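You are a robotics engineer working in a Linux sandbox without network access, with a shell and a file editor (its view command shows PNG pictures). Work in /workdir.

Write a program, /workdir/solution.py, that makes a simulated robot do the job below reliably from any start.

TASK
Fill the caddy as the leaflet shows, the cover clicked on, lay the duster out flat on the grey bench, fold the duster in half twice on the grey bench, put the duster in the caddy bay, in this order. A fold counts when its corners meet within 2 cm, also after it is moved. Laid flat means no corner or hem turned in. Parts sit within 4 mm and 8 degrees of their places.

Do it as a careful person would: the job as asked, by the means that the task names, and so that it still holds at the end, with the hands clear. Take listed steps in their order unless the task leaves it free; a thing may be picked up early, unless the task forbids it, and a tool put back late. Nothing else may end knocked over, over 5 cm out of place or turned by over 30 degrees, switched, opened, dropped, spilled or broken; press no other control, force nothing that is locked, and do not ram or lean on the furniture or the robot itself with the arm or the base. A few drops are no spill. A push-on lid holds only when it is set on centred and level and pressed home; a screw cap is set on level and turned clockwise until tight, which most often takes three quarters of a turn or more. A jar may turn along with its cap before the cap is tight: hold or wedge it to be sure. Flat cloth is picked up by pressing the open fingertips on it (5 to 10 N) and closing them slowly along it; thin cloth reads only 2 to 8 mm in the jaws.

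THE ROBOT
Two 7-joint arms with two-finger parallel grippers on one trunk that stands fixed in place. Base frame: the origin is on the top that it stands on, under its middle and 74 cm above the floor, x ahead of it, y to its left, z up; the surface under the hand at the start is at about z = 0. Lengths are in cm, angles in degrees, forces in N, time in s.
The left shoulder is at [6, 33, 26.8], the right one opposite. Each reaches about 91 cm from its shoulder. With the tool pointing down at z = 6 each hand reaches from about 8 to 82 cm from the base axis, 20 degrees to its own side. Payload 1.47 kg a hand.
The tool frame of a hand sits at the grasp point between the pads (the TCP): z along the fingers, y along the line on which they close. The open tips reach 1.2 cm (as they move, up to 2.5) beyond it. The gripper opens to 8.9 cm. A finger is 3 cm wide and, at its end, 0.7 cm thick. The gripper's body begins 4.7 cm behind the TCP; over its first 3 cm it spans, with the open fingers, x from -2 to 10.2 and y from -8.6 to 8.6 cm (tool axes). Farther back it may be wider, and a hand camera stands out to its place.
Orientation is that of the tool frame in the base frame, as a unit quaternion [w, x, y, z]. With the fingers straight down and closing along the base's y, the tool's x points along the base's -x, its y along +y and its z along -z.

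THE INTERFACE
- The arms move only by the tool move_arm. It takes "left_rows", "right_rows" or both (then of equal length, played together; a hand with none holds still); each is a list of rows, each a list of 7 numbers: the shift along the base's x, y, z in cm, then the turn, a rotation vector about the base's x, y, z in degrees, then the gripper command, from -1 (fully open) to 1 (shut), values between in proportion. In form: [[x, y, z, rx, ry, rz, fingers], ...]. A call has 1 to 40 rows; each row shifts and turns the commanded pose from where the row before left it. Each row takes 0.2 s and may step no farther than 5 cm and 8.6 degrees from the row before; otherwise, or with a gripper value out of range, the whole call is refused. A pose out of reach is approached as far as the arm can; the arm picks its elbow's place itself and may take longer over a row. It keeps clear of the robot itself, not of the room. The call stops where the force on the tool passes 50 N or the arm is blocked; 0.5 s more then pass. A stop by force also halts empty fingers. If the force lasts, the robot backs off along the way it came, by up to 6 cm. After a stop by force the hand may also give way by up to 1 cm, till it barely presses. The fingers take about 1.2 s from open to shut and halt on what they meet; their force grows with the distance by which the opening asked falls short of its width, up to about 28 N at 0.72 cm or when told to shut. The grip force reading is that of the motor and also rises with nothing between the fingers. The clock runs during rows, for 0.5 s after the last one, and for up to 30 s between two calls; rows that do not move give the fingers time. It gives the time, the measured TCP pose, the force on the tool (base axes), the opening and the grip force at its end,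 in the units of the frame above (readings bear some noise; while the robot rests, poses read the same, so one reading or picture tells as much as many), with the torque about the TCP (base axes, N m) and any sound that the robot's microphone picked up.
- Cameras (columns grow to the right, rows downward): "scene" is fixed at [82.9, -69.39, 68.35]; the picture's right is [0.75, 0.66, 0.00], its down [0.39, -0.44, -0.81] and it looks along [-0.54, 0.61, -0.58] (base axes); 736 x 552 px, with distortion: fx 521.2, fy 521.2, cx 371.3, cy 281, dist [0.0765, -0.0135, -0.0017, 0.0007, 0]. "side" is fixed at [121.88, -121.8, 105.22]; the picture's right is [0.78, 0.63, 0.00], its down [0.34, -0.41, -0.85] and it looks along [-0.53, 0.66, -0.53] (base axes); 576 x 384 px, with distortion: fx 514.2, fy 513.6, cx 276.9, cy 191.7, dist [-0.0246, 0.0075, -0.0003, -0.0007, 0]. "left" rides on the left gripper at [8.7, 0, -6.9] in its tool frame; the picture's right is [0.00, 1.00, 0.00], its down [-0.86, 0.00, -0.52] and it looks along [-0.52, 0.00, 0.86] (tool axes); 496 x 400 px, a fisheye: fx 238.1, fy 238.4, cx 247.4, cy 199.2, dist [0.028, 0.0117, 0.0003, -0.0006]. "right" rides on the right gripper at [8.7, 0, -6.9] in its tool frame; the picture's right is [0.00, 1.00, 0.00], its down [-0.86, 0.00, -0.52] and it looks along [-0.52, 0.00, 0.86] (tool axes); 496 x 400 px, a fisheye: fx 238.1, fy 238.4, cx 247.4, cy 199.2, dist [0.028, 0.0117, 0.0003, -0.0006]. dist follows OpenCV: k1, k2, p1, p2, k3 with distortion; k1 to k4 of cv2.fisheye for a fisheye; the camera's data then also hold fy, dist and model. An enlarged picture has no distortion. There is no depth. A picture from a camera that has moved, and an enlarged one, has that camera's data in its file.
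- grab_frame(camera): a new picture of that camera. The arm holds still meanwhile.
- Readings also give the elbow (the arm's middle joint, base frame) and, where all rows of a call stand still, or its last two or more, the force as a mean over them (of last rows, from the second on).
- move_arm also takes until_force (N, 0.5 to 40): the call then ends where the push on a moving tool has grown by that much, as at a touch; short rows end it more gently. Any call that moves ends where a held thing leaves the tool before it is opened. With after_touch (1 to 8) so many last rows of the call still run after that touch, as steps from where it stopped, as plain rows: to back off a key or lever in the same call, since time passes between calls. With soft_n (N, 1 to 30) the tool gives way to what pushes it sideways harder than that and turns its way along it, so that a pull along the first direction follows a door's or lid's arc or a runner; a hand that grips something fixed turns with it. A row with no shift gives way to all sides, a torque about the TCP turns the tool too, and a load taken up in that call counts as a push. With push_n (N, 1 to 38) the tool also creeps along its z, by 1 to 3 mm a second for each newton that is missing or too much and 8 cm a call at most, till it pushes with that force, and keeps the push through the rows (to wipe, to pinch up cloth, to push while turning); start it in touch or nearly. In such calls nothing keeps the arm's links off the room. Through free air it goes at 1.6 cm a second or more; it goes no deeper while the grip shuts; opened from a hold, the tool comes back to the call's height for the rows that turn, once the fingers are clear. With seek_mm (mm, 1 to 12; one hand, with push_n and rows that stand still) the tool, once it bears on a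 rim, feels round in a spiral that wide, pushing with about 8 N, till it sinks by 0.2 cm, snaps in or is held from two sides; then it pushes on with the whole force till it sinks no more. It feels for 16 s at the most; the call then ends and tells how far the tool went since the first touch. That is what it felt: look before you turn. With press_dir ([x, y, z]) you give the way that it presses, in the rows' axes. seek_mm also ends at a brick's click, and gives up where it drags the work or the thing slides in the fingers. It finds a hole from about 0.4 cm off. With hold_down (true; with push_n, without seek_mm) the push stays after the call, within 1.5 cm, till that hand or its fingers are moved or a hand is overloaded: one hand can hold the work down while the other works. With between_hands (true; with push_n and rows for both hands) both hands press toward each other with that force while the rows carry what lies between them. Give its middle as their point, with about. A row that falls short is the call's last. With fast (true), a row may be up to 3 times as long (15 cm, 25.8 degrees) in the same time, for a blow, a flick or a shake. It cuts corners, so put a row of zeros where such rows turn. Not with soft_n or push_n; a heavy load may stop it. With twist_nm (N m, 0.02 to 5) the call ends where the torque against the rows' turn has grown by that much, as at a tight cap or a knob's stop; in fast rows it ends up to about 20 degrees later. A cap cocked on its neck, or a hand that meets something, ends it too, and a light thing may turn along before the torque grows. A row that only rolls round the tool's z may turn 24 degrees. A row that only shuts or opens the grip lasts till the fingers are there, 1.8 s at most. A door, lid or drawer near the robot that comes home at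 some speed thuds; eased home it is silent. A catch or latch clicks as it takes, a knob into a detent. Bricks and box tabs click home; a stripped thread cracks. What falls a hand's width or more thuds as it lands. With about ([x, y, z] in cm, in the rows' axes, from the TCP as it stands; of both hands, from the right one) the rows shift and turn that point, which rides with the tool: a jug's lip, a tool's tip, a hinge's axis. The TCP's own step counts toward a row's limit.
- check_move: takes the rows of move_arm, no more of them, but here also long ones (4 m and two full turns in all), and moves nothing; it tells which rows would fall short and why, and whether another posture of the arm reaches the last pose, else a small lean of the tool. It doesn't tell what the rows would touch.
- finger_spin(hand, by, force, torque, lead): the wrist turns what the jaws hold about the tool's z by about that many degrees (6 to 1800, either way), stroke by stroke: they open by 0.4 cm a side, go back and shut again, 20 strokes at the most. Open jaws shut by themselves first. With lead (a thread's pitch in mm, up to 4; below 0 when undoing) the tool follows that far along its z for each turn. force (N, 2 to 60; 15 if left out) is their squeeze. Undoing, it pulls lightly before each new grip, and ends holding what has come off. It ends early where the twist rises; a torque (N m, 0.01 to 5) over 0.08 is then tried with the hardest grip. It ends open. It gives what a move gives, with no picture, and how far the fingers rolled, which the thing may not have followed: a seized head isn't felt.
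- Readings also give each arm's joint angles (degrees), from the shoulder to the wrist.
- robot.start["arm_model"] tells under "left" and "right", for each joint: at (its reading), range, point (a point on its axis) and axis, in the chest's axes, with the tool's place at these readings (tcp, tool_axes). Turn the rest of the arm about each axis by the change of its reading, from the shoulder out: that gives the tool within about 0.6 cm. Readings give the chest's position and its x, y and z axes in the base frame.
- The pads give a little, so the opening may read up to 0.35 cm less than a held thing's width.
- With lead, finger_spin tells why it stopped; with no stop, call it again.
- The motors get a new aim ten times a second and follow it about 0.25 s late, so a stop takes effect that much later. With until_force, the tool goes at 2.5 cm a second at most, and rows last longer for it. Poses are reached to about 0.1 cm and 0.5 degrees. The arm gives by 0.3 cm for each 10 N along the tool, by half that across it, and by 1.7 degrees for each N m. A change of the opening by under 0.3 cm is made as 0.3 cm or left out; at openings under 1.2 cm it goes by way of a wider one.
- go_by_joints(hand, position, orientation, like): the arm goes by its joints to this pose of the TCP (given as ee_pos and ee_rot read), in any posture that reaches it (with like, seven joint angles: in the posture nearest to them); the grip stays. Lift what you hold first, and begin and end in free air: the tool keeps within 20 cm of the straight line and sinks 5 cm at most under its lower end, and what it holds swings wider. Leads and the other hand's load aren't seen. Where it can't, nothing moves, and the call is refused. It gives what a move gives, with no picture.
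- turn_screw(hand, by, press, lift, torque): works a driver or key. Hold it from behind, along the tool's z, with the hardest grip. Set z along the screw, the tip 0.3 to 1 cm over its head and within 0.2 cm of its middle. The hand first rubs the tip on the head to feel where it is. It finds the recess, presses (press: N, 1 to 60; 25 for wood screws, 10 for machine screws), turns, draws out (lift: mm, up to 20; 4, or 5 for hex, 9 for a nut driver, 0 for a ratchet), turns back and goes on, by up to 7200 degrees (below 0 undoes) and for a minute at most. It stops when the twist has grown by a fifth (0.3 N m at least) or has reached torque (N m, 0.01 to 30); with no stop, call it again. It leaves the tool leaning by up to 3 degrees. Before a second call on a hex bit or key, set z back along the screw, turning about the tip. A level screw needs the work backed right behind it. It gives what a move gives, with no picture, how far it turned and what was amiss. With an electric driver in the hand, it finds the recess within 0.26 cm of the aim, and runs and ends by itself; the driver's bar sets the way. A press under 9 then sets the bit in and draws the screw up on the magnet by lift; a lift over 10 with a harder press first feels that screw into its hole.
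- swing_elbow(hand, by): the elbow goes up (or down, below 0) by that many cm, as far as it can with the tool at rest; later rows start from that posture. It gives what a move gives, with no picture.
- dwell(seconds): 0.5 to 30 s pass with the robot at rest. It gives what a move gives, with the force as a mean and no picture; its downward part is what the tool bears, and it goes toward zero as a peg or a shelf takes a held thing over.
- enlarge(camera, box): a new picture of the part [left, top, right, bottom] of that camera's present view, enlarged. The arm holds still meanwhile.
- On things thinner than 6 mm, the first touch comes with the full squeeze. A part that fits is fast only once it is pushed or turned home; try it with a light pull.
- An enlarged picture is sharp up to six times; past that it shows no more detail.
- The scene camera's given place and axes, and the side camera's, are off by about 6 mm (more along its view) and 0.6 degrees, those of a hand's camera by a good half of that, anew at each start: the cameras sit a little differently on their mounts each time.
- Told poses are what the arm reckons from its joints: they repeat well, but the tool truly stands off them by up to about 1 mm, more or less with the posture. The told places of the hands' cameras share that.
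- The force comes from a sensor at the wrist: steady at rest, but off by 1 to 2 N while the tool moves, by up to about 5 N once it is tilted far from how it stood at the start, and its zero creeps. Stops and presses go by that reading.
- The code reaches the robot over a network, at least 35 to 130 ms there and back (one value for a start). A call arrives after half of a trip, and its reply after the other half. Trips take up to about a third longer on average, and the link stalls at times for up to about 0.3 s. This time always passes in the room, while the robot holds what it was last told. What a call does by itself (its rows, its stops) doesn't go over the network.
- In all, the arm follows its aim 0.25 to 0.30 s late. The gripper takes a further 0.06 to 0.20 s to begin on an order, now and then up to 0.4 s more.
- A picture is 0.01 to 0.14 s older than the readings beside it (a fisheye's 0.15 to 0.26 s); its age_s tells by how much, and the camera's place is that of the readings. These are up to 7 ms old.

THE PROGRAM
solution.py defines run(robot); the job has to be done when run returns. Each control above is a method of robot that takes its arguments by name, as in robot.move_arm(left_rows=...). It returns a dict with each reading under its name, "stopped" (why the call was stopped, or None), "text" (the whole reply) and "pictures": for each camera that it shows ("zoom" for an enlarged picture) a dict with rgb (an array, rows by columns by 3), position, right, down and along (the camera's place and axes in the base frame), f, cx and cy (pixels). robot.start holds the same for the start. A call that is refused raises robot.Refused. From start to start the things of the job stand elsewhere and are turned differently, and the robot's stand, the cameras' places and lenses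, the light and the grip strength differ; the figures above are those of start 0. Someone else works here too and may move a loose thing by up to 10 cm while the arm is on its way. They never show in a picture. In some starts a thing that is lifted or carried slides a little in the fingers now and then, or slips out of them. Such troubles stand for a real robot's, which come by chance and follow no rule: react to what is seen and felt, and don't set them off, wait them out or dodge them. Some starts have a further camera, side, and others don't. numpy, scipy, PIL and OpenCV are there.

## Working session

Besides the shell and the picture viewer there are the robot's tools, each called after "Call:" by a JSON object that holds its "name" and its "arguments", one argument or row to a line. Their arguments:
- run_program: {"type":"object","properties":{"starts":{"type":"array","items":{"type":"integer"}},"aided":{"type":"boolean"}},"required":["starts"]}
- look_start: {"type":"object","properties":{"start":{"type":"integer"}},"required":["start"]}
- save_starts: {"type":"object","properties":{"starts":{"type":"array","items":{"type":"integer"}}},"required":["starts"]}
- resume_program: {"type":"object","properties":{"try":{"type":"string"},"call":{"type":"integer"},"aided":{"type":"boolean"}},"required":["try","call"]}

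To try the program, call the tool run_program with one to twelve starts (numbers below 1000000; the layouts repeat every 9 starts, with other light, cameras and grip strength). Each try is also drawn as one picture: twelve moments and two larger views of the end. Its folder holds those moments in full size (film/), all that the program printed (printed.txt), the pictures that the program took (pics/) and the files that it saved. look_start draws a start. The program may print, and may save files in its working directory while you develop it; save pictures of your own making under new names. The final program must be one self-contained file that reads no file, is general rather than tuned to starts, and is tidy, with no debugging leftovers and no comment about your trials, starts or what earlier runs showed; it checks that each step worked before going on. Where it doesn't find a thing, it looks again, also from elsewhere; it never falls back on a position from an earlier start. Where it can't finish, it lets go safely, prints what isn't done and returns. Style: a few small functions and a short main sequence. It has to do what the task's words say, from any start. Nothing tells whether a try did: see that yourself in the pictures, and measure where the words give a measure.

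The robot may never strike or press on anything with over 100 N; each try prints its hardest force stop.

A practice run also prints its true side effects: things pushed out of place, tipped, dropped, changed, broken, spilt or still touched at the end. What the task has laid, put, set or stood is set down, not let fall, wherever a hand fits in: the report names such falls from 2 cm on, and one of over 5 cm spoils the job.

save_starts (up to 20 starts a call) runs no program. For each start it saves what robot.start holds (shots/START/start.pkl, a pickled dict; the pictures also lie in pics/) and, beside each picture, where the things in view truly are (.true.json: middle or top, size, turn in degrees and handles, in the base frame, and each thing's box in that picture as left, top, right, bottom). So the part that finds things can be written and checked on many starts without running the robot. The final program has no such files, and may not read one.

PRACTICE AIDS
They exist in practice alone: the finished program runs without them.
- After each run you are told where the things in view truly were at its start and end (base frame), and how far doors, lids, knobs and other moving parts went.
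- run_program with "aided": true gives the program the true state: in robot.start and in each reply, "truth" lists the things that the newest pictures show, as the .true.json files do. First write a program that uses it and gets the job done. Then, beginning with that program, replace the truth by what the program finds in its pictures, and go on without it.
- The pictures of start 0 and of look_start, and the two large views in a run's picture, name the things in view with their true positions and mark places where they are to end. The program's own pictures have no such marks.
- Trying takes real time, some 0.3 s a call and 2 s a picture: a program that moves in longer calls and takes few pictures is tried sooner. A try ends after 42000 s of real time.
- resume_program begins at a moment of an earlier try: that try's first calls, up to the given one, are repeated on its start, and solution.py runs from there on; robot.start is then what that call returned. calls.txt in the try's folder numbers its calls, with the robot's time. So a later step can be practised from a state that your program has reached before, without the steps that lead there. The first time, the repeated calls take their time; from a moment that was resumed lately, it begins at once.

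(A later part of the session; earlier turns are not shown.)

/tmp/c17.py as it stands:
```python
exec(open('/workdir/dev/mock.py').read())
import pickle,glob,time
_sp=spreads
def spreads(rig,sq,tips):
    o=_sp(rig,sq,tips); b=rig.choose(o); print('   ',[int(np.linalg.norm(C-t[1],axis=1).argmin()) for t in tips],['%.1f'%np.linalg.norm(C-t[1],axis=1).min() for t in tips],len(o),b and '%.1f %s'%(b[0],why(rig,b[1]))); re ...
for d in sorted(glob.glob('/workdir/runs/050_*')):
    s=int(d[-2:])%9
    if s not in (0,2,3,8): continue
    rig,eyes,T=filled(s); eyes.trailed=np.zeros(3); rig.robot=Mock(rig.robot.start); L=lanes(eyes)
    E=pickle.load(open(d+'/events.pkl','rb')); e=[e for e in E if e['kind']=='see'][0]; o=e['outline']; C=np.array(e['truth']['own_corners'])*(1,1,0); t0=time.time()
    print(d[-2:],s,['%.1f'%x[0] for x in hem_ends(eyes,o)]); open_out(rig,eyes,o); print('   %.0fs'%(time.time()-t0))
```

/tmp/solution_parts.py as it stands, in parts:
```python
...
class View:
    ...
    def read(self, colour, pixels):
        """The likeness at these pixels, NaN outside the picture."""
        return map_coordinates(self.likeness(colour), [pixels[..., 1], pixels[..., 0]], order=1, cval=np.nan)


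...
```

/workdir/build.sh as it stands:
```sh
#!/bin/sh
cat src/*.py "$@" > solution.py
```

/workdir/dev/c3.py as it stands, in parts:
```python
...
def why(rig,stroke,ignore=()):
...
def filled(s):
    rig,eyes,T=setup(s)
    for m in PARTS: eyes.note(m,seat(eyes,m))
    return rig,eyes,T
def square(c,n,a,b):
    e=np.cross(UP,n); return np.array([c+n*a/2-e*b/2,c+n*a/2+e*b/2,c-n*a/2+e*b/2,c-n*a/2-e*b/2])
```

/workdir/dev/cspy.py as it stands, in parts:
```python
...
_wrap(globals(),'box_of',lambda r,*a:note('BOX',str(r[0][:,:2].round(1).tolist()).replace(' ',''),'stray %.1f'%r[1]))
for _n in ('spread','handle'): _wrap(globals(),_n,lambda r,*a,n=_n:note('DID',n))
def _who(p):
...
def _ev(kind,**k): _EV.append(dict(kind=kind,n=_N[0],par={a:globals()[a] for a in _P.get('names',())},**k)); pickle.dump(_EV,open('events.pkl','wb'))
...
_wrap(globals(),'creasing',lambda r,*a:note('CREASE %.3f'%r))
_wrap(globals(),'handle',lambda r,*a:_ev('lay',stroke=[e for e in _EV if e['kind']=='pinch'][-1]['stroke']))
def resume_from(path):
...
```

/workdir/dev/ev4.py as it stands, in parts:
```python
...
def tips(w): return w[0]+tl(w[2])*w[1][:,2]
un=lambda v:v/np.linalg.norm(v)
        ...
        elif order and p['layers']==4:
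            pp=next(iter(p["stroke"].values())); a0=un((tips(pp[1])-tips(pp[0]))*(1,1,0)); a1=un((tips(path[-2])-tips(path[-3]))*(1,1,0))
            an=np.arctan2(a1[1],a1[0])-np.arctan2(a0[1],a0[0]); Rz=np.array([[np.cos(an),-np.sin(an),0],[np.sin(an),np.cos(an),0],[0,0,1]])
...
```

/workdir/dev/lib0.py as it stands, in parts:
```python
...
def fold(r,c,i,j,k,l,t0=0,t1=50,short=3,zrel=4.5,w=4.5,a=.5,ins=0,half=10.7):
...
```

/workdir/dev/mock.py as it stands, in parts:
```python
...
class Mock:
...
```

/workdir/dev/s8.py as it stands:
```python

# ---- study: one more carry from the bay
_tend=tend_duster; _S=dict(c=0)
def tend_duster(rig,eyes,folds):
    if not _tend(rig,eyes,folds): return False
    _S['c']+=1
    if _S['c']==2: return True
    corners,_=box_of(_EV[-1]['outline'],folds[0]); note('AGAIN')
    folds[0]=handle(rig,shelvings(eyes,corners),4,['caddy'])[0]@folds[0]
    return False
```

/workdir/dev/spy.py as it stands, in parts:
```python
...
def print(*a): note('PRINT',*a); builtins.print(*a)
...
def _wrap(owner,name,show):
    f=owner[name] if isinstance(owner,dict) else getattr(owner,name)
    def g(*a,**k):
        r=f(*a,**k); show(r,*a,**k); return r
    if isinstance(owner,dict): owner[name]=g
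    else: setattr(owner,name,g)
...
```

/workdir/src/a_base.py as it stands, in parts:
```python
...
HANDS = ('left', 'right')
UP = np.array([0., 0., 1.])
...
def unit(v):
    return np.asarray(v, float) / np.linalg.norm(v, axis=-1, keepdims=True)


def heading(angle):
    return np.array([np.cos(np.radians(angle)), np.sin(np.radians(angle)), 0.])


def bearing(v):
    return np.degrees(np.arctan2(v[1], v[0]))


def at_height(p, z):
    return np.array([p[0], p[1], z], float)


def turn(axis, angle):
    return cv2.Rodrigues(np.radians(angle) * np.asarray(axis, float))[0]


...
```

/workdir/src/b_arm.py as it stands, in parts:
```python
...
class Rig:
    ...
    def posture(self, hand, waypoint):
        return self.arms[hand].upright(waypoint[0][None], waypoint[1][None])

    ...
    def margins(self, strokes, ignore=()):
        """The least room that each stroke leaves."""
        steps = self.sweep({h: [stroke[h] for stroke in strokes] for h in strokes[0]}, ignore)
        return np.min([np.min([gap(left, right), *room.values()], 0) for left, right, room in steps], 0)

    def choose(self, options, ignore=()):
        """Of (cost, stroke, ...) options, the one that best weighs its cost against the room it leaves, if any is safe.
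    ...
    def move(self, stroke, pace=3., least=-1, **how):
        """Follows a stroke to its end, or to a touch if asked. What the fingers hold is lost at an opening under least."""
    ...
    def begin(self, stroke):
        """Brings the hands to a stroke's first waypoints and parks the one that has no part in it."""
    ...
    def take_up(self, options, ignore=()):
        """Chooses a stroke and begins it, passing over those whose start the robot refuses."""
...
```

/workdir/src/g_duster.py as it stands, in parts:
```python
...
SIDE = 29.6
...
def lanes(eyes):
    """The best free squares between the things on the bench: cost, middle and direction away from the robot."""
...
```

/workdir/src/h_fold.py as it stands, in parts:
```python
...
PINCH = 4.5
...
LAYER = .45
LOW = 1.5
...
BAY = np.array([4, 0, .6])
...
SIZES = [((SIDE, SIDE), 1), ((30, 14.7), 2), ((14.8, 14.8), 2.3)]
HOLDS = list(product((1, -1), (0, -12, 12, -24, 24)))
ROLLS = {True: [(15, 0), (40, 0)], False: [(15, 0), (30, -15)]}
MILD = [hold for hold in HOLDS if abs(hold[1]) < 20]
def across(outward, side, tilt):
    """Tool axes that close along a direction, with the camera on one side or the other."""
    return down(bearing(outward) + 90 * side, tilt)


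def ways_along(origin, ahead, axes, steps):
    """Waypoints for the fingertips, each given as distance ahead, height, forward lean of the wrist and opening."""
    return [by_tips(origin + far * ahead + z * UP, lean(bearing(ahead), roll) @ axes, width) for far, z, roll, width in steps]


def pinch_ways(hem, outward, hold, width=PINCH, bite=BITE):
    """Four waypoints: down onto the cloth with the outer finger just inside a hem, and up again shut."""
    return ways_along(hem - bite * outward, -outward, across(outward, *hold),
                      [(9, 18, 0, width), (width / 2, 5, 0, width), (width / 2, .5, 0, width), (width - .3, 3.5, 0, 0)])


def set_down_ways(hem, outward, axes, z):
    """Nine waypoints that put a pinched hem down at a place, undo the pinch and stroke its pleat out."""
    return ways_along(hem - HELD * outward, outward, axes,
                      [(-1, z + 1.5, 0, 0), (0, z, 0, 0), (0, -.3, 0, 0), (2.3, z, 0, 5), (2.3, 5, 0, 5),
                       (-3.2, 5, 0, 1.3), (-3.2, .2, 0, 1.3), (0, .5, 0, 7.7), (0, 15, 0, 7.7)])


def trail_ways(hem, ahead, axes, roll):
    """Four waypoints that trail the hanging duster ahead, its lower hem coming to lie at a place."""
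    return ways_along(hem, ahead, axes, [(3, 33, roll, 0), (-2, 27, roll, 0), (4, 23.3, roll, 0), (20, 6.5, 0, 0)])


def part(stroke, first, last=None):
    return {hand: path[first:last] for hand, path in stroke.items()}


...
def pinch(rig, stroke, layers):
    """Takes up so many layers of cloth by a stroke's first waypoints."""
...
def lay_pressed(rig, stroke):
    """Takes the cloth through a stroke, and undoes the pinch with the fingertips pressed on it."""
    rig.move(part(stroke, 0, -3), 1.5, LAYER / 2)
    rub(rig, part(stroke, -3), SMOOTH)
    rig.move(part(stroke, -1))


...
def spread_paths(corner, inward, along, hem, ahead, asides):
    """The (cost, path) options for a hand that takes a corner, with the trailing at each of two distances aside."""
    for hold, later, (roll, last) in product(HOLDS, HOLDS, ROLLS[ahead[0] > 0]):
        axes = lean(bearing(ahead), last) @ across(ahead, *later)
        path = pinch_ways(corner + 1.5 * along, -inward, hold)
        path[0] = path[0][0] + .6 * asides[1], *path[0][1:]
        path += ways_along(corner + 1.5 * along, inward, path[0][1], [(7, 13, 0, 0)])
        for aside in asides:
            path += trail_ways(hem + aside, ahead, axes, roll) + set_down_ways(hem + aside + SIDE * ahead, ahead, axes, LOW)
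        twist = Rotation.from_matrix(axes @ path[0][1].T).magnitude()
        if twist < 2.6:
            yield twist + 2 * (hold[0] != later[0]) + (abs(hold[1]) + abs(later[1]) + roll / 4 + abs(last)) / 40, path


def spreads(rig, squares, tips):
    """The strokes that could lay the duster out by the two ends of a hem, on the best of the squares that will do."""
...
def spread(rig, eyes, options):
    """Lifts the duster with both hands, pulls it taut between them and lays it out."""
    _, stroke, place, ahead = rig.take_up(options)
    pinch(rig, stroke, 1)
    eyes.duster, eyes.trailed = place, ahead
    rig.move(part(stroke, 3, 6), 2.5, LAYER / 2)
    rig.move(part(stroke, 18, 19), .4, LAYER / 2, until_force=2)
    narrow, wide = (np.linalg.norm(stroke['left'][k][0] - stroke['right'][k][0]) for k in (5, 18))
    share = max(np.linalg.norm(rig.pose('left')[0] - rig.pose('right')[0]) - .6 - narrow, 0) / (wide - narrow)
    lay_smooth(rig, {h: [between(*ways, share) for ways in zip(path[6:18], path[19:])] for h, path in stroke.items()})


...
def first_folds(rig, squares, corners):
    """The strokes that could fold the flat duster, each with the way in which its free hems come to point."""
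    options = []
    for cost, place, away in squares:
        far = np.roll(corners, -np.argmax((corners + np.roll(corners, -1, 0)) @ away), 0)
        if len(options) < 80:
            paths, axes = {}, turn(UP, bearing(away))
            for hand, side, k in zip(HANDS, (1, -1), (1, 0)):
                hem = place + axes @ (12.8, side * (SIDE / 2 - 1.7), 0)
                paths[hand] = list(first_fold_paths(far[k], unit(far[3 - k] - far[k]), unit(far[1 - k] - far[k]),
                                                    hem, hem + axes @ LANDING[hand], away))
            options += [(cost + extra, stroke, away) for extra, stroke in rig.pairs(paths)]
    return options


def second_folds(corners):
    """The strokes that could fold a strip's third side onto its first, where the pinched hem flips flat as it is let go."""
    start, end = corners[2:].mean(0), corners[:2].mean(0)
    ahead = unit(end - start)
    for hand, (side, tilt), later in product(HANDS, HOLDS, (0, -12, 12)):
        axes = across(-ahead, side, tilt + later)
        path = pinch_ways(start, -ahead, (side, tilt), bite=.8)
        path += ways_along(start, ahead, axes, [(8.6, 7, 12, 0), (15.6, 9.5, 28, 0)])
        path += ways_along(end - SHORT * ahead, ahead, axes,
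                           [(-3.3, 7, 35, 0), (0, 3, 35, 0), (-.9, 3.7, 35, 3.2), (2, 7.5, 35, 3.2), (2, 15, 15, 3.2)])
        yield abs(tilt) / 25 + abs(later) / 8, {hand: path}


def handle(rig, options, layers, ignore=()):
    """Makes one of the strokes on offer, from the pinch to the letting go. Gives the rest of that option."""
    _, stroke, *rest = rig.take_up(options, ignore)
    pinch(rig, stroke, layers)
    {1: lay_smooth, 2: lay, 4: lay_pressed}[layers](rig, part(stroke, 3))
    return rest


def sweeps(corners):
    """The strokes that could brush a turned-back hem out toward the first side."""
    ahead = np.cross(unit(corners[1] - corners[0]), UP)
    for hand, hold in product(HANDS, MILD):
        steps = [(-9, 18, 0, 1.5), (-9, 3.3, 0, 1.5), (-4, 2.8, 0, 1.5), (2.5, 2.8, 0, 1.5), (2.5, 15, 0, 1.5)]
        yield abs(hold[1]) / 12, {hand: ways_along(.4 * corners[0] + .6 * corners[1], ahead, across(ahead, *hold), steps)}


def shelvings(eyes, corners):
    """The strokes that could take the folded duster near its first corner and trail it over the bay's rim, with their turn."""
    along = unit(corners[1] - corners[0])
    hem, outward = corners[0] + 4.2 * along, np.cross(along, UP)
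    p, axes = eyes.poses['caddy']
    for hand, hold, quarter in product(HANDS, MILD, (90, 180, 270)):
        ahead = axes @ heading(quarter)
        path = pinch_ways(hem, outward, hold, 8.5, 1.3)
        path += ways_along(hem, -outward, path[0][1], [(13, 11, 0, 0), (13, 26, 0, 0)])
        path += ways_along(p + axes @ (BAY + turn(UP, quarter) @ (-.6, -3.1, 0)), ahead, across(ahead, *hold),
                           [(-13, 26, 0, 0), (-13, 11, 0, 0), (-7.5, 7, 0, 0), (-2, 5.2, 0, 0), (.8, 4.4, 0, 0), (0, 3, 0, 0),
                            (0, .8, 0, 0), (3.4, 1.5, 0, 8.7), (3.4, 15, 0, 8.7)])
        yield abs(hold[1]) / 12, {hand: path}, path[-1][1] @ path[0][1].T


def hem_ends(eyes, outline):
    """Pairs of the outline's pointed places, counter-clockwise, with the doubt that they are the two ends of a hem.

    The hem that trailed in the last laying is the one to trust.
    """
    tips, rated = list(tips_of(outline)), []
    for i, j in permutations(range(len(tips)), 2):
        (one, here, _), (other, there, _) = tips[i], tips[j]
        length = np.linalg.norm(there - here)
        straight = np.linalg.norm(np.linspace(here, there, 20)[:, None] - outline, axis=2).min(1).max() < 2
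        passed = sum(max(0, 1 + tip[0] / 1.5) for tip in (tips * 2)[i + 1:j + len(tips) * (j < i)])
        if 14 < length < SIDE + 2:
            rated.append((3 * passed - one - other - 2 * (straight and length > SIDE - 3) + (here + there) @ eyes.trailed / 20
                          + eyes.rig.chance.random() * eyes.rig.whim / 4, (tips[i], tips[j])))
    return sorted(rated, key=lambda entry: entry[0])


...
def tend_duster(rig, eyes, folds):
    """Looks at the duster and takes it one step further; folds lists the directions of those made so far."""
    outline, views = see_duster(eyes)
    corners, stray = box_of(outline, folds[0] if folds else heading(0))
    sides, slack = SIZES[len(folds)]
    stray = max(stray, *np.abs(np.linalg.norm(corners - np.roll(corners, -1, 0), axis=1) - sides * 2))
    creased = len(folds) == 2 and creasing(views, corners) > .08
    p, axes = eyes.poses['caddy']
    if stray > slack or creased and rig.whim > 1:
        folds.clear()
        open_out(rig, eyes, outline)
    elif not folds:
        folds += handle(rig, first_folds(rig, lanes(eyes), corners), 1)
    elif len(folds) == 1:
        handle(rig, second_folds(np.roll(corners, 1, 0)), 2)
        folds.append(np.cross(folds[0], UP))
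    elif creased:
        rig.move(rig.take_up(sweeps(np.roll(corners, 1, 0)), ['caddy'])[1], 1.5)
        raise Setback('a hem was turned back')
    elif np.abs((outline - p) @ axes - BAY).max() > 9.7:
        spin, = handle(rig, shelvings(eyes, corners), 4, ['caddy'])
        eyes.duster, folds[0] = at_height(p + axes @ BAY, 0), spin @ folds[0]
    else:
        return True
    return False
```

```bash
cd /workdir && python3 - <<'E'
p='src/h_fold.py'; s=open(p).read()
s=s.replace('''        for aside in asides:
            path += trail_ways(hem + aside, ahead, axes, roll) + set_down_ways(hem + aside + SIDE * ahead, ahead, axes, LOW)
''','''        narrow, wide = (trail_ways(hem + aside, ahead, axes, roll) + set_down_ways(hem + aside + SIDE * ahead, ahead, axes, LOW)
                        for aside in asides)
        path += narrow + narrow[3::-1] + wide
''')
s=s.replace("part(stroke, 18, 19)","part(stroke, 22, 23)").replace("for k in (5, 18))","for k in (5, 22))").replace("zip(path[6:18], path[19:])","zip(path[6:18], path[23:])")
a=s.index('def shelvings'); b=s.index('def hem_ends')
s=s[:a]+'''def shelvings(rig, eyes, corners):
    """The strokes that could lift the folded duster near its first corner, each with one that trails it into the bay."""
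    along = unit(corners[1] - corners[0])
    hem, outward = corners[0] + 4.2 * along, np.cross(along, UP)
    p, axes = eyes.poses['caddy']
    for hand, hold in product(HANDS, MILD):
        lift = pinch_ways(hem, outward, hold, 8.5, 1.3)
        lift += ways_along(hem, -outward, lift[0][1], [(13, 11, 0, 0), (13, 29, 0, 0)])
        options = []
        for quarter in (90, 180, 270):
            ahead = axes @ heading(quarter)
            path = ways_along(p + axes @ (BAY + turn(UP, quarter) @ (-.6, -3.1, 0)), ahead, across(ahead, *hold), OVER_RIM)
            spin = np.abs(rig.posture(hand, path[0]) - rig.posture(hand, lift[-1])).max()
            options.append((abs(hold[1]) / 12 + spin / 120, {hand: path}))
        best = rig.choose(options, ['caddy'])
        if best:
            yield best[0], {hand: lift}, best[1]


def shelve(rig, eyes, corners):
    """Carries the folded duster into the bay. Gives the turn that it got."""
    _, lift, onward = rig.take_up(shelvings(rig, eyes, corners), ['caddy'])
    pinch(rig, lift, 4)
    rig.move(part(lift, 3), 1.5, LAYER / 2)
    rig.begin(onward)
    hand, = lift
    eyes.duster = at_height(onward[hand][-1][0], 0)
    lay_pressed(rig, onward)
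    return onward[hand][0][1] @ lift[hand][0][1].T


'''+s[b:]
s=s.replace('''        spin, = handle(rig, shelvings(eyes, corners), 4, ['caddy'])
        eyes.duster, folds[0] = at_height(p + axes @ BAY, 0), spin @ folds[0]
''','''        folds[0] = shelve(rig, eyes, corners) @ folds[0]
''')
a=s.index('def handle'); b=s.index('def sweeps')
s=s[:a]+'''def fold(rig, options, layers):
    """Makes one of the folds on offer. Gives the way in which the edge that it moved comes to face."""
    _, stroke, way = rig.take_up(options)
    pinch(rig, stroke, layers)
    (lay_smooth if layers == 1 else lay)(rig, part(stroke, 3))
    return way


'''+s[b:]
s=s.replace("folds += handle(rig, first_folds(rig, lanes(eyes), corners), 1)","folds.append(fold(rig, first_folds(rig, lanes(eyes), corners), 1))")
s=s.replace('''        handle(rig, second_folds(np.roll(corners, 1, 0)), 2)
        folds.append(np.cross(folds[0], UP))
''','''        folds.append(fold(rig, second_folds(np.roll(corners, 1, 0)), 2))
''')
s=s.replace("yield abs(tilt) / 25 + abs(later) / 8, {hand: path}","yield abs(tilt) / 25 + abs(later) / 8, {hand: path}, ahead")
s=s.replace('''"""The strokes that could fold the flat duster, each with the way in which its free hems come to point."""''','''"""The strokes that could fold the flat duster."""''')
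s=s.replace("HOLDS = list(","OVER_RIM = [(-13, 29, 0, 0), (-13, 11, 0, 0), (-7.5, 7, 0, 0), (-2, 5.2, 0, 0), (.8, 4.4, 0, 0), (0, 3, 0, 0), (0, .8, 0, 0),\n            (3.4, 1.5, 0, 8.7), (3.4, 15, 0, 8.7)]\nHOLDS = list(")
open(p,'w').write(s)
p='dev/cspy.py'; s=open(p).read()
s=s.replace("for _n in ('spread','handle')","for _n in ('spread','fold','shelve')")
s=s.replace("_wrap(globals(),'handle',lambda r,*a:_ev('lay',","for _n in ('fold','shelve'): _wrap(globals(),_n,lambda r,*a:_ev('lay',r=r,")
open(p,'w').write(s)
p='dev/ev4.py'; s=open(p).read()
s=s.replace("a1=un((tips(path[-2])-tips(path[-3]))*(1,1,0))","a1=e['r']@a0")
open(p,'w').write(s)
p='dev/s8.py'; s=open(p).read()
s=s.replace("handle(rig,shelvings(eyes,corners),4,['caddy'])[0]@","shelve(rig,eyes,corners)@")
open(p,'w').write(s)
E
cat > /tmp/c18.py <<'E'
exec(open('/workdir/dev/mock.py').read())
for s in (8,0,2):
    rig,eyes,T=filled(s); L=lanes(eyes); c,place,away=L[0]; rig.robot=Mock(rig.robot.start); rig.robot.hold=1.85
    tw=square(place+5.5*away+7*np.cross(away,UP),away,15,15); O=list(shelvings(rig,eyes,tw)); print(s,place,bearing(away),eyes.poses['caddy'][0])
    for o in O: print('  %.1f'%o[0],why(rig,o[1],['caddy']),'|',why(rig,o[2],['caddy']))
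    print(bearing(shelve(rig,eyes,tw)[:,0]))
E
python3 /tmp/c18.py; sed -i 's/not in (0,2,3,8)/not in (2,3)/' /tmp/c17.py; python3 /tmp/c17.py
```

```text
8 [34. 10.  0.] -7.500000000000006 [37.6 45.   0. ]
  0.9 lwr 5.8@2 lboar 6.4@2 lbeh 6.7@5 | lwr 4.1@7 lbeh 4.4@8 lj4 5.3@7
  1.8 lboar 5.3@2 lbeh 7.9@5 lstr 8.3@5 | lbeh 5.9@8 lstr 6.8@0 lwr 7.0@7
  2.1 lwr 3.6@2 lbeh 4.9@5 lboar 6.9@3 | lwr 2.7@7 lbeh 3.2@8 lj4 4.4@7
  2.1 lwr 5.8@2 lboar 6.4@2 lbeh 6.7@5 | loran 3.2@7 lwr 4.1@7 lbeh 4.4@8
  1.8 lwr 3.6@2 lbeh 4.9@5 lboar 6.9@3 | lbeh 1.0@1 lj4 3.0@1 loran 4.7@6
  3.2 lboar 5.6@2 lj7 6.6@4 lbeh 7.9@5 | loran 5.5@7 lbeh 5.9@8 lstr 6.8@0
-172.5
0 [36.  0.  0.] -1.4033418597069752e-14 [37.6 35.   0. ]
  0.9 lstr 6.7@5 lwr 8.2@2 lelz 8.7@2 | lbeh 1.9@8 lj4 3.2@7 lwr 3.8@7
  1.8 lstr 4.7@5 lelz 7.5@2 lmiss 9.0@0 | lbeh 3.2@8 lj4 4.4@7 lwr 5.8@7
  2.1 lwr 4.7@2 lstr 8.4@5 lbeh 8.5@5 | lbeh 1.3@8 lj4 3.0@7 lwr 3.7@7
  2.1 lj7 6.2@4 lstr 6.7@5 lwr 8.2@2 | lbeh 1.9@8 lj4 3.2@7 loran 3.2@7
  2.9 lwr 4.7@2 lj7 7.7@5 lstr 8.4@5 | lbeh 1.3@8 loran 1.4@6 lj4 3.0@7
  3.2 lj7 4.6@4 lstr 4.7@5 lelz 7.5@2 | lbeh 3.2@8 lj4 4.4@7 loran 5.5@7
180.0
2 [31.  9.  0.] -59.99999999999999 [58.4 26.5  0. ]
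  1.8 lbeh 2.1@5 lwr 4.3@2 lboar 4.6@2 | loran 0.5@7 lstr 1.5@0 lbott 2.2@7
  2.7 lboar 2.1@2 lbeh 2.6@5 lmast 4.4@3 | lbott 1.2@7 lcove 1.4@7 loran 2.0@7
  1.5 lbeh 2.2@5 lwr 5.2@2 lj4 6.1@4 | loran 0.3@6 lblac 4.0@6 lcove 4.0@6
  0.6 lbeh 2.1@5 lwr 4.3@2 lj4 5.9@4 | loran 2.1@6 lcove 5.3@6 lbott 5.8@6
  1.5 lbeh 2.2@5 lwr 5.2@2 lj4 6.1@4 | loran 4.7@6 lstr 6.7@8 lcove 7.5@6
  2.3 lbeh 2.6@5 lwr 5.3@2 lboar 5.9@2 | lbott 1.2@7 lcove 1.4@7 loran 2.0@7
15.000000000000009
83 2 ['1.2', '1.2', '2.1', '2.9', '3.4', '3.6', '3.7', '3.8', '4.3', '4.3', '4.9', '5.2', '5.2', '5.6', '5.9', '5.9', '6.0', '6.7', '7.0', '7.1', '7.3', '7.7', '9.1', '9.6', '10.0', '10.4']
    [3, 2] ['0.3', '0.3'] 0 None
    [2, 1] ['0.3', '0.3'] 1 11.4 rbeh 0.0@23 rwr 0.3@32 lcove 0.4@32
    [0, 2] ['0.5', '0.3'] 0 None
    [2, 0] ['0.3', '0.5'] 0 None
    [3, 2] ['0.3', '6.4'] 0 None
    [2, 0] ['7.1', '0.5'] 21 4.8 rj7 1.4@12 lblac 1.5@1 lcove 1.7@1
   54s
84 3 ['1.2', '1.5', '2.4', '3.1', '3.3', '3.6', '3.8', '4.1', '4.1', '4.2', '4.4', '5.1', '5.3', '5.5', '5.7', '5.7', '5.7', '5.9', '6.0', '6.1', '7.9', '8.0', '8.1', '9.0', '9.7', '9.9']
    [3, 2] ['0.4', '0.1'] 0 None
    [2, 1] ['0.1', '0.1'] 1 11.4 rbeh 0.0@23 rwr 0.3@32 lcove 0.4@32
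    [0, 2] ['0.8', '0.1'] 0 None
    [1, 3] ['0.1', '0.4'] 0 None
    [3, 2] ['0.4', '5.7'] 0 None
    [2, 0] ['0.1', '0.8'] 0 None
    [2, 0] ['6.6', '0.8'] 0 None
   53s
92 2 ['1.1', '1.4', '2.1', '2.6', '3.3', '3.3', '3.6', '4.0', '4.0', '4.3', '4.9', '4.9', '5.0', '5.0', '5.8', '5.9', '6.0', '6.4', '6.8', '7.0', '7.0', '7.1', '8.8', '8.9', '9.6', '9.9']
    [2, 1] ['0.2', '0.2'] 1 11.4 rbeh 0.0@23 rwr 0.3@32 lcove 0.4@32
    [3, 2] ['0.2', '0.2'] 0 None
    [0, 2] ['0.6', '0.2'] 0 None
    [2, 0] ['0.2', '0.6'] 0 None
    [3, 1] ['0.2', '0.2'] 0 None
    [3, 2] ['0.2', '6.9'] 0 None
   52s
```

```bash
cd /workdir && cat > /tmp/c19.py <<'E'
exec(open('/workdir/dev/mock.py').read())
import pickle,glob,time
d='/workdir/runs/050_start84'; rig,eyes,T=filled(3); eyes.trailed=np.zeros(3); L=lanes(eyes)
print([(round(c,1),p[:2],round(bearing(a))) for c,p,a in L])
E=pickle.load(open(d+'/events.pkl','rb')); e=[e for e in E if e['kind']=='see'][0]; o=e['outline']; C=np.array(e['truth']['own_corners'])*(1,1,0); print(C[:,:2])
_pairs=rig.pairs
def pairs(paths):
    r=_pairs(paths); out=[]
    for h,op in paths.items():
        if not op: out.append('none'); continue
        R=rig.margins([{h:p} for _,p in op]); k=R.argmax(); out.append('%d/%d %s'%((R>0).sum(),len(R),why(rig,{h:op[k][1]}) if R[k]<1 else ''))
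    print('   ',len(r),*out,sep=' | '); return r
rig.pairs=pairs
for doubt,tips in hem_ends(eyes,o)[:2]:
    print([int(np.linalg.norm(C-t[1],axis=1).argmin()) for t in tips]); spreads(rig,L,tips)
E
python3 /tmp/c19.py
```

```text
[(np.float64(3.0), array([35.,  7.]), -45), (np.float64(3.0), array([29., 13.]), 45), (np.float64(4.5), array([32., 10.]), 37), (np.float64(4.5), array([32., 10.]), -53), (np.float64(4.8), array([22., 16.]), 23), (np.float64(4.8), array([23., 15.]), 15)]
[[37.9  8.1]
 [30.5  1.3]
 [17.4 13.6]
 [36.1 20.4]]
[3, 2]
    | 0 | 17/200  | 30/100 
    | 0 | 0/200 lbeh -0.5@24 lmast 0.6@3 lj4 2.5@2 | 0/100 rbott -0.2@12 rblac -0.0@12 rcove 0.2@12
    | 0 | 0/200 lbeh -1.2@25 lmiss -0.4@34 lbott -0.1@12 | 98/192 
    | 0 | 6/184  | 150/200 
    | 0 | 10/200  | 40/100 
    | 0 | 0/200 lbeh -2.5@25 lown -2.3@25 lmiss -0.7@17 | 116/200 
    | 0 | 0/200 lbeh -4.3@34 lown -2.3@34 lj4 -1.8@29 | 30/200 rmast 0.5@12 rj7 0.8@0 arms 1.8@17
    | 0 | 0/200 lown -1.9@24 lbeh -1.5@5 lj4 2.4@2 | 109/200 
    | 0 | 0/200 lbeh -3.8@34 lown -2.1@31 lj4 -1.5@29 | 15/200 rmast 0.1@12 rboar 4.0@28 arms 4.7@2
[2, 1]
    | 0 | 27/200  | 24/200 
    | 1 | 5/200  | 63/200 
    | 0 | 0/100 lbeh -2.5@0 lj4 2.4@32 lmast 2.5@12 | 100/100 
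    | 0 | 0/100 lbeh -2.3@0 lj4 1.2@32 lown 3.3@0 | 100/100 
    | 0 | 18/200  | 24/200 
    | 0 | 4/200  | 70/200 
    | 0 | 0/198 lbeh -4.5@34 lown -2.3@34 lj4 -1.8@33 | 15/100 rmast 0.3@12 rboar 2.1@28 rbeh 4.1@34
    | 0 | 0/200 lbeh -3.9@34 lown -2.1@31 lj4 -1.4@29 | 0/100 rmast -0.1@29 arms 2.9@17 rboar 4.4@26
```

```bash
cd /workdir && python3 - <<'E'
p='src/h_fold.py'; s=open(p).read()
s=s.replace('''        path[0] = path[0][0] + .6 * asides[1], *path[0][1:]
''','')
open(p,'w').write(s)
E
cat > /tmp/c20.py <<'E'
exec(open('/workdir/dev/mock.py').read())
import pickle,glob,time
_paths=spread_paths
def spread_paths(*a):
    for c,p in _paths(*a): yield c,([(*p[22][:2],PINCH)]+p if MODE else p)
for n in (84,81,89):
    d='/workdir/runs/050_start%d'%n; rig,eyes,T=filled(n%9); eyes.trailed=np.zeros(3); L=lanes(eyes)
    E=pickle.load(open(d+'/events.pkl','rb')); e=[e for e in E if e['kind']=='see'][0]; o=e['outline']; C=np.array(e['truth']['own_corners'])*(1,1,0)
    for doubt,tips in hem_ends(eyes,o)[:2]:
        for MODE in (0,1):
            op=spreads(rig,L,tips); b=rig.choose(op)
            print(n,[int(np.linalg.norm(C-t[1],axis=1).argmin()) for t in tips],MODE,len(op),b and '%.1f %s apart %.0f'%(b[0],why(rig,b[1]),np.linalg.norm(b[1]['left'][0][0]-b[1]['right'][0][0])))
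E
python3 /tmp/c20.py
```

```text
84 [3, 2] 0 0 None
84 [3, 2] 1 0 None
84 [2, 1] 0 7 7.4 arms 1.4@11 rboar 1.9@12 lbeh 2.1@0 apart 18
84 [2, 1] 1 6 7.4 arms 1.5@12 rboar 1.9@13 lbeh 2.1@1 apart 28
81 [3, 2] 0 19 4.7 arms 0.2@0 rbeh 0.4@34 lcove 1.0@32 apart 8
81 [3, 2] 1 21 4.5 arms 0.2@1 lbeh 0.6@35 lj4 1.7@30 apart 28
81 [2, 1] 0 118 5.7 arms 1.1@8 rbeh 1.9@23 leras 2.3@28 apart 20
81 [2, 1] 1 80 5.7 arms 1.1@19 rbeh 1.4@24 leras 2.3@29 apart 28
89 [2, 1] 0 0 None
89 [2, 1] 1 0 None
89 [3, 2] 0 4 7.1 rwr 0.2@2 lbeh 0.4@34 arms 0.4@0 apart 7
89 [3, 2] 1 1 11.6 arms 0.2@13 lbeh 0.2@35 rwr 0.4@3 apart 28
```

```bash
cd /workdir && python3 - <<'E'
s=open('/tmp/c20.py').read()
s=s.replace("yield c,([(*p[22][:2],PINCH)]+p if MODE else p)","yield c,[[(p[1][0]+13*UP,*p[0][1:])]+p[1:],[(*p[22][:2],PINCH),(p[1][0]+7*UP,*p[0][1:])]+p[1:],[(p[1][0]+13*UP+.3*a[5][1],*p[0][1:])]+p[1:]][MODE]").replace("(0,1):","(0,1,2):")
open('/tmp/c20.py','w').write(s)
E
python3 /tmp/c20.py
```

```text
84 [3, 2] 0 0 None
84 [3, 2] 1 0 None
84 [3, 2] 2 0 None
84 [2, 1] 0 7 7.4 arms 1.3@11 rboar 1.9@12 lbeh 2.3@24 apart 16
84 [2, 1] 1 6 7.4 arms 1.5@2 rboar 1.9@13 lbeh 2.3@25 apart 28
84 [2, 1] 2 7 7.4 lbeh 0.6@0 arms 1.4@11 rboar 1.9@12 apart 24
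81 [3, 2] 0 27 4.9 arms 1.3@5 lbott 1.7@32 lcove 1.8@32 apart 15
81 [3, 2] 1 37 4.9 arms 1.3@6 lbott 1.7@33 lcove 1.8@33 apart 28
81 [3, 2] 2 37 4.9 arms 1.3@5 rbeh 1.5@0 lbott 1.7@32 apart 22
81 [2, 1] 0 80 5.7 arms 1.1@8 rbeh 1.8@23 leras 2.3@28 apart 17
81 [2, 1] 1 80 5.7 arms 1.1@19 rbeh 1.3@24 leras 2.3@29 apart 28
81 [2, 1] 2 80 5.7 arms 1.1@8 rbeh 1.7@0 leras 2.3@28 apart 19
89 [2, 1] 0 80 6.1 arms 1.1@16 lbeh 1.5@23 leras 2.5@28 apart 16
89 [2, 1] 1 81 6.1 arms 1.1@17 lbeh 1.9@24 rbeh 2.3@24 apart 29
89 [2, 1] 2 80 6.1 arms 1.1@16 lbeh 1.7@23 leras 2.5@28 apart 19
89 [3, 2] 0 9 7.4 lbeh 0.2@34 rboar 0.2@28 arms 1.0@5 apart 14
89 [3, 2] 1 27 5.9 rwr 0.2@29 lcove 0.6@33 lbott 1.0@33 apart 28
89 [3, 2] 2 7 9.5 arms 0.1@5 rboar 1.2@32 lbeh 1.3@34 apart 22
```

```bash
cd /workdir && python3 - <<'E'
p='src/h_fold.py'; s=open(p).read()
s=s.replace('''        path += narrow + narrow[3::-1] + wide
''','''        path = [(*wide[0][:2], PINCH)] + path[1:] + narrow + narrow[3::-1] + wide
''')
s=s.replace('''        twist = Rotation.from_matrix(axes @ path[0][1].T).magnitude()
''','''        twist = Rotation.from_matrix(axes @ path[1][1].T).magnitude()
''')
open(p,'w').write(s)
E
sed -i 's/not in (2,3)/not in (0,3,8)/' /tmp/c17.py; python3 /tmp/c17.py; ./build.sh dev/spy.py dev/cspy.py dev/s8.py; python3 -m py_compile solution.py
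```

```text
81 0 ['1.4', '1.6', '1.9', '3.5', '3.6', '3.8', '3.8', '4.0', '4.1', '4.2', '4.2', '4.7', '5.9', '6.2', '6.4', '6.5', '8.1', '10.7']
    [3, 2] ['0.3', '0.1'] 37 4.9 arms 1.3@5 lbott 1.7@32 lcove 1.8@32
   14s
84 3 ['1.2', '1.5', '2.4', '3.1', '3.3', '3.6', '3.8', '4.1', '4.1', '4.2', '4.4', '5.1', '5.3', '5.5', '5.7', '5.7', '5.7', '5.9', '6.0', '6.1', '7.9', '8.0', '8.1', '9.0', '9.7', '9.9']
    [3, 2] ['0.4', '0.1'] 0 None
    [2, 1] ['0.1', '0.1'] 6 7.4 arms 1.5@11 rboar 1.9@12 lbeh 2.4@1
    [0, 2] ['0.8', '0.1'] 0 None
   30s
89 8 ['1.3', '1.5', '1.5', '3.7', '3.7', '3.7', '3.7', '3.8', '4.0', '4.3', '4.5', '4.5', '5.7', '5.9', '6.8', '7.0', '8.2', '11.2']
    [2, 1] ['0.4', '0.2'] 80 6.1 arms 1.1@16 lbeh 1.8@23 rbeh 2.5@23
    [3, 2] ['0.3', '0.4'] 38 5.8 rwr 0.3@28 lcove 0.6@32 lbeh 0.9@1
    [0, 2] ['0.7', '0.4'] 10 6.7 rwr 0.3@28 arms 0.3@5 lcove 0.6@32
   34s
90 0 ['0.8', '1.5', '1.6', '2.7', '3.1', '3.6', '3.7', '3.9', '3.9', '4.7', '4.8', '4.8', '4.9', '5.1', '6.1', '6.9', '8.2', '10.5']
    [2, 1] ['0.2', '0.2'] 80 5.7 arms 1.2@18 rbeh 1.4@23 leras 2.3@28
   8s
```

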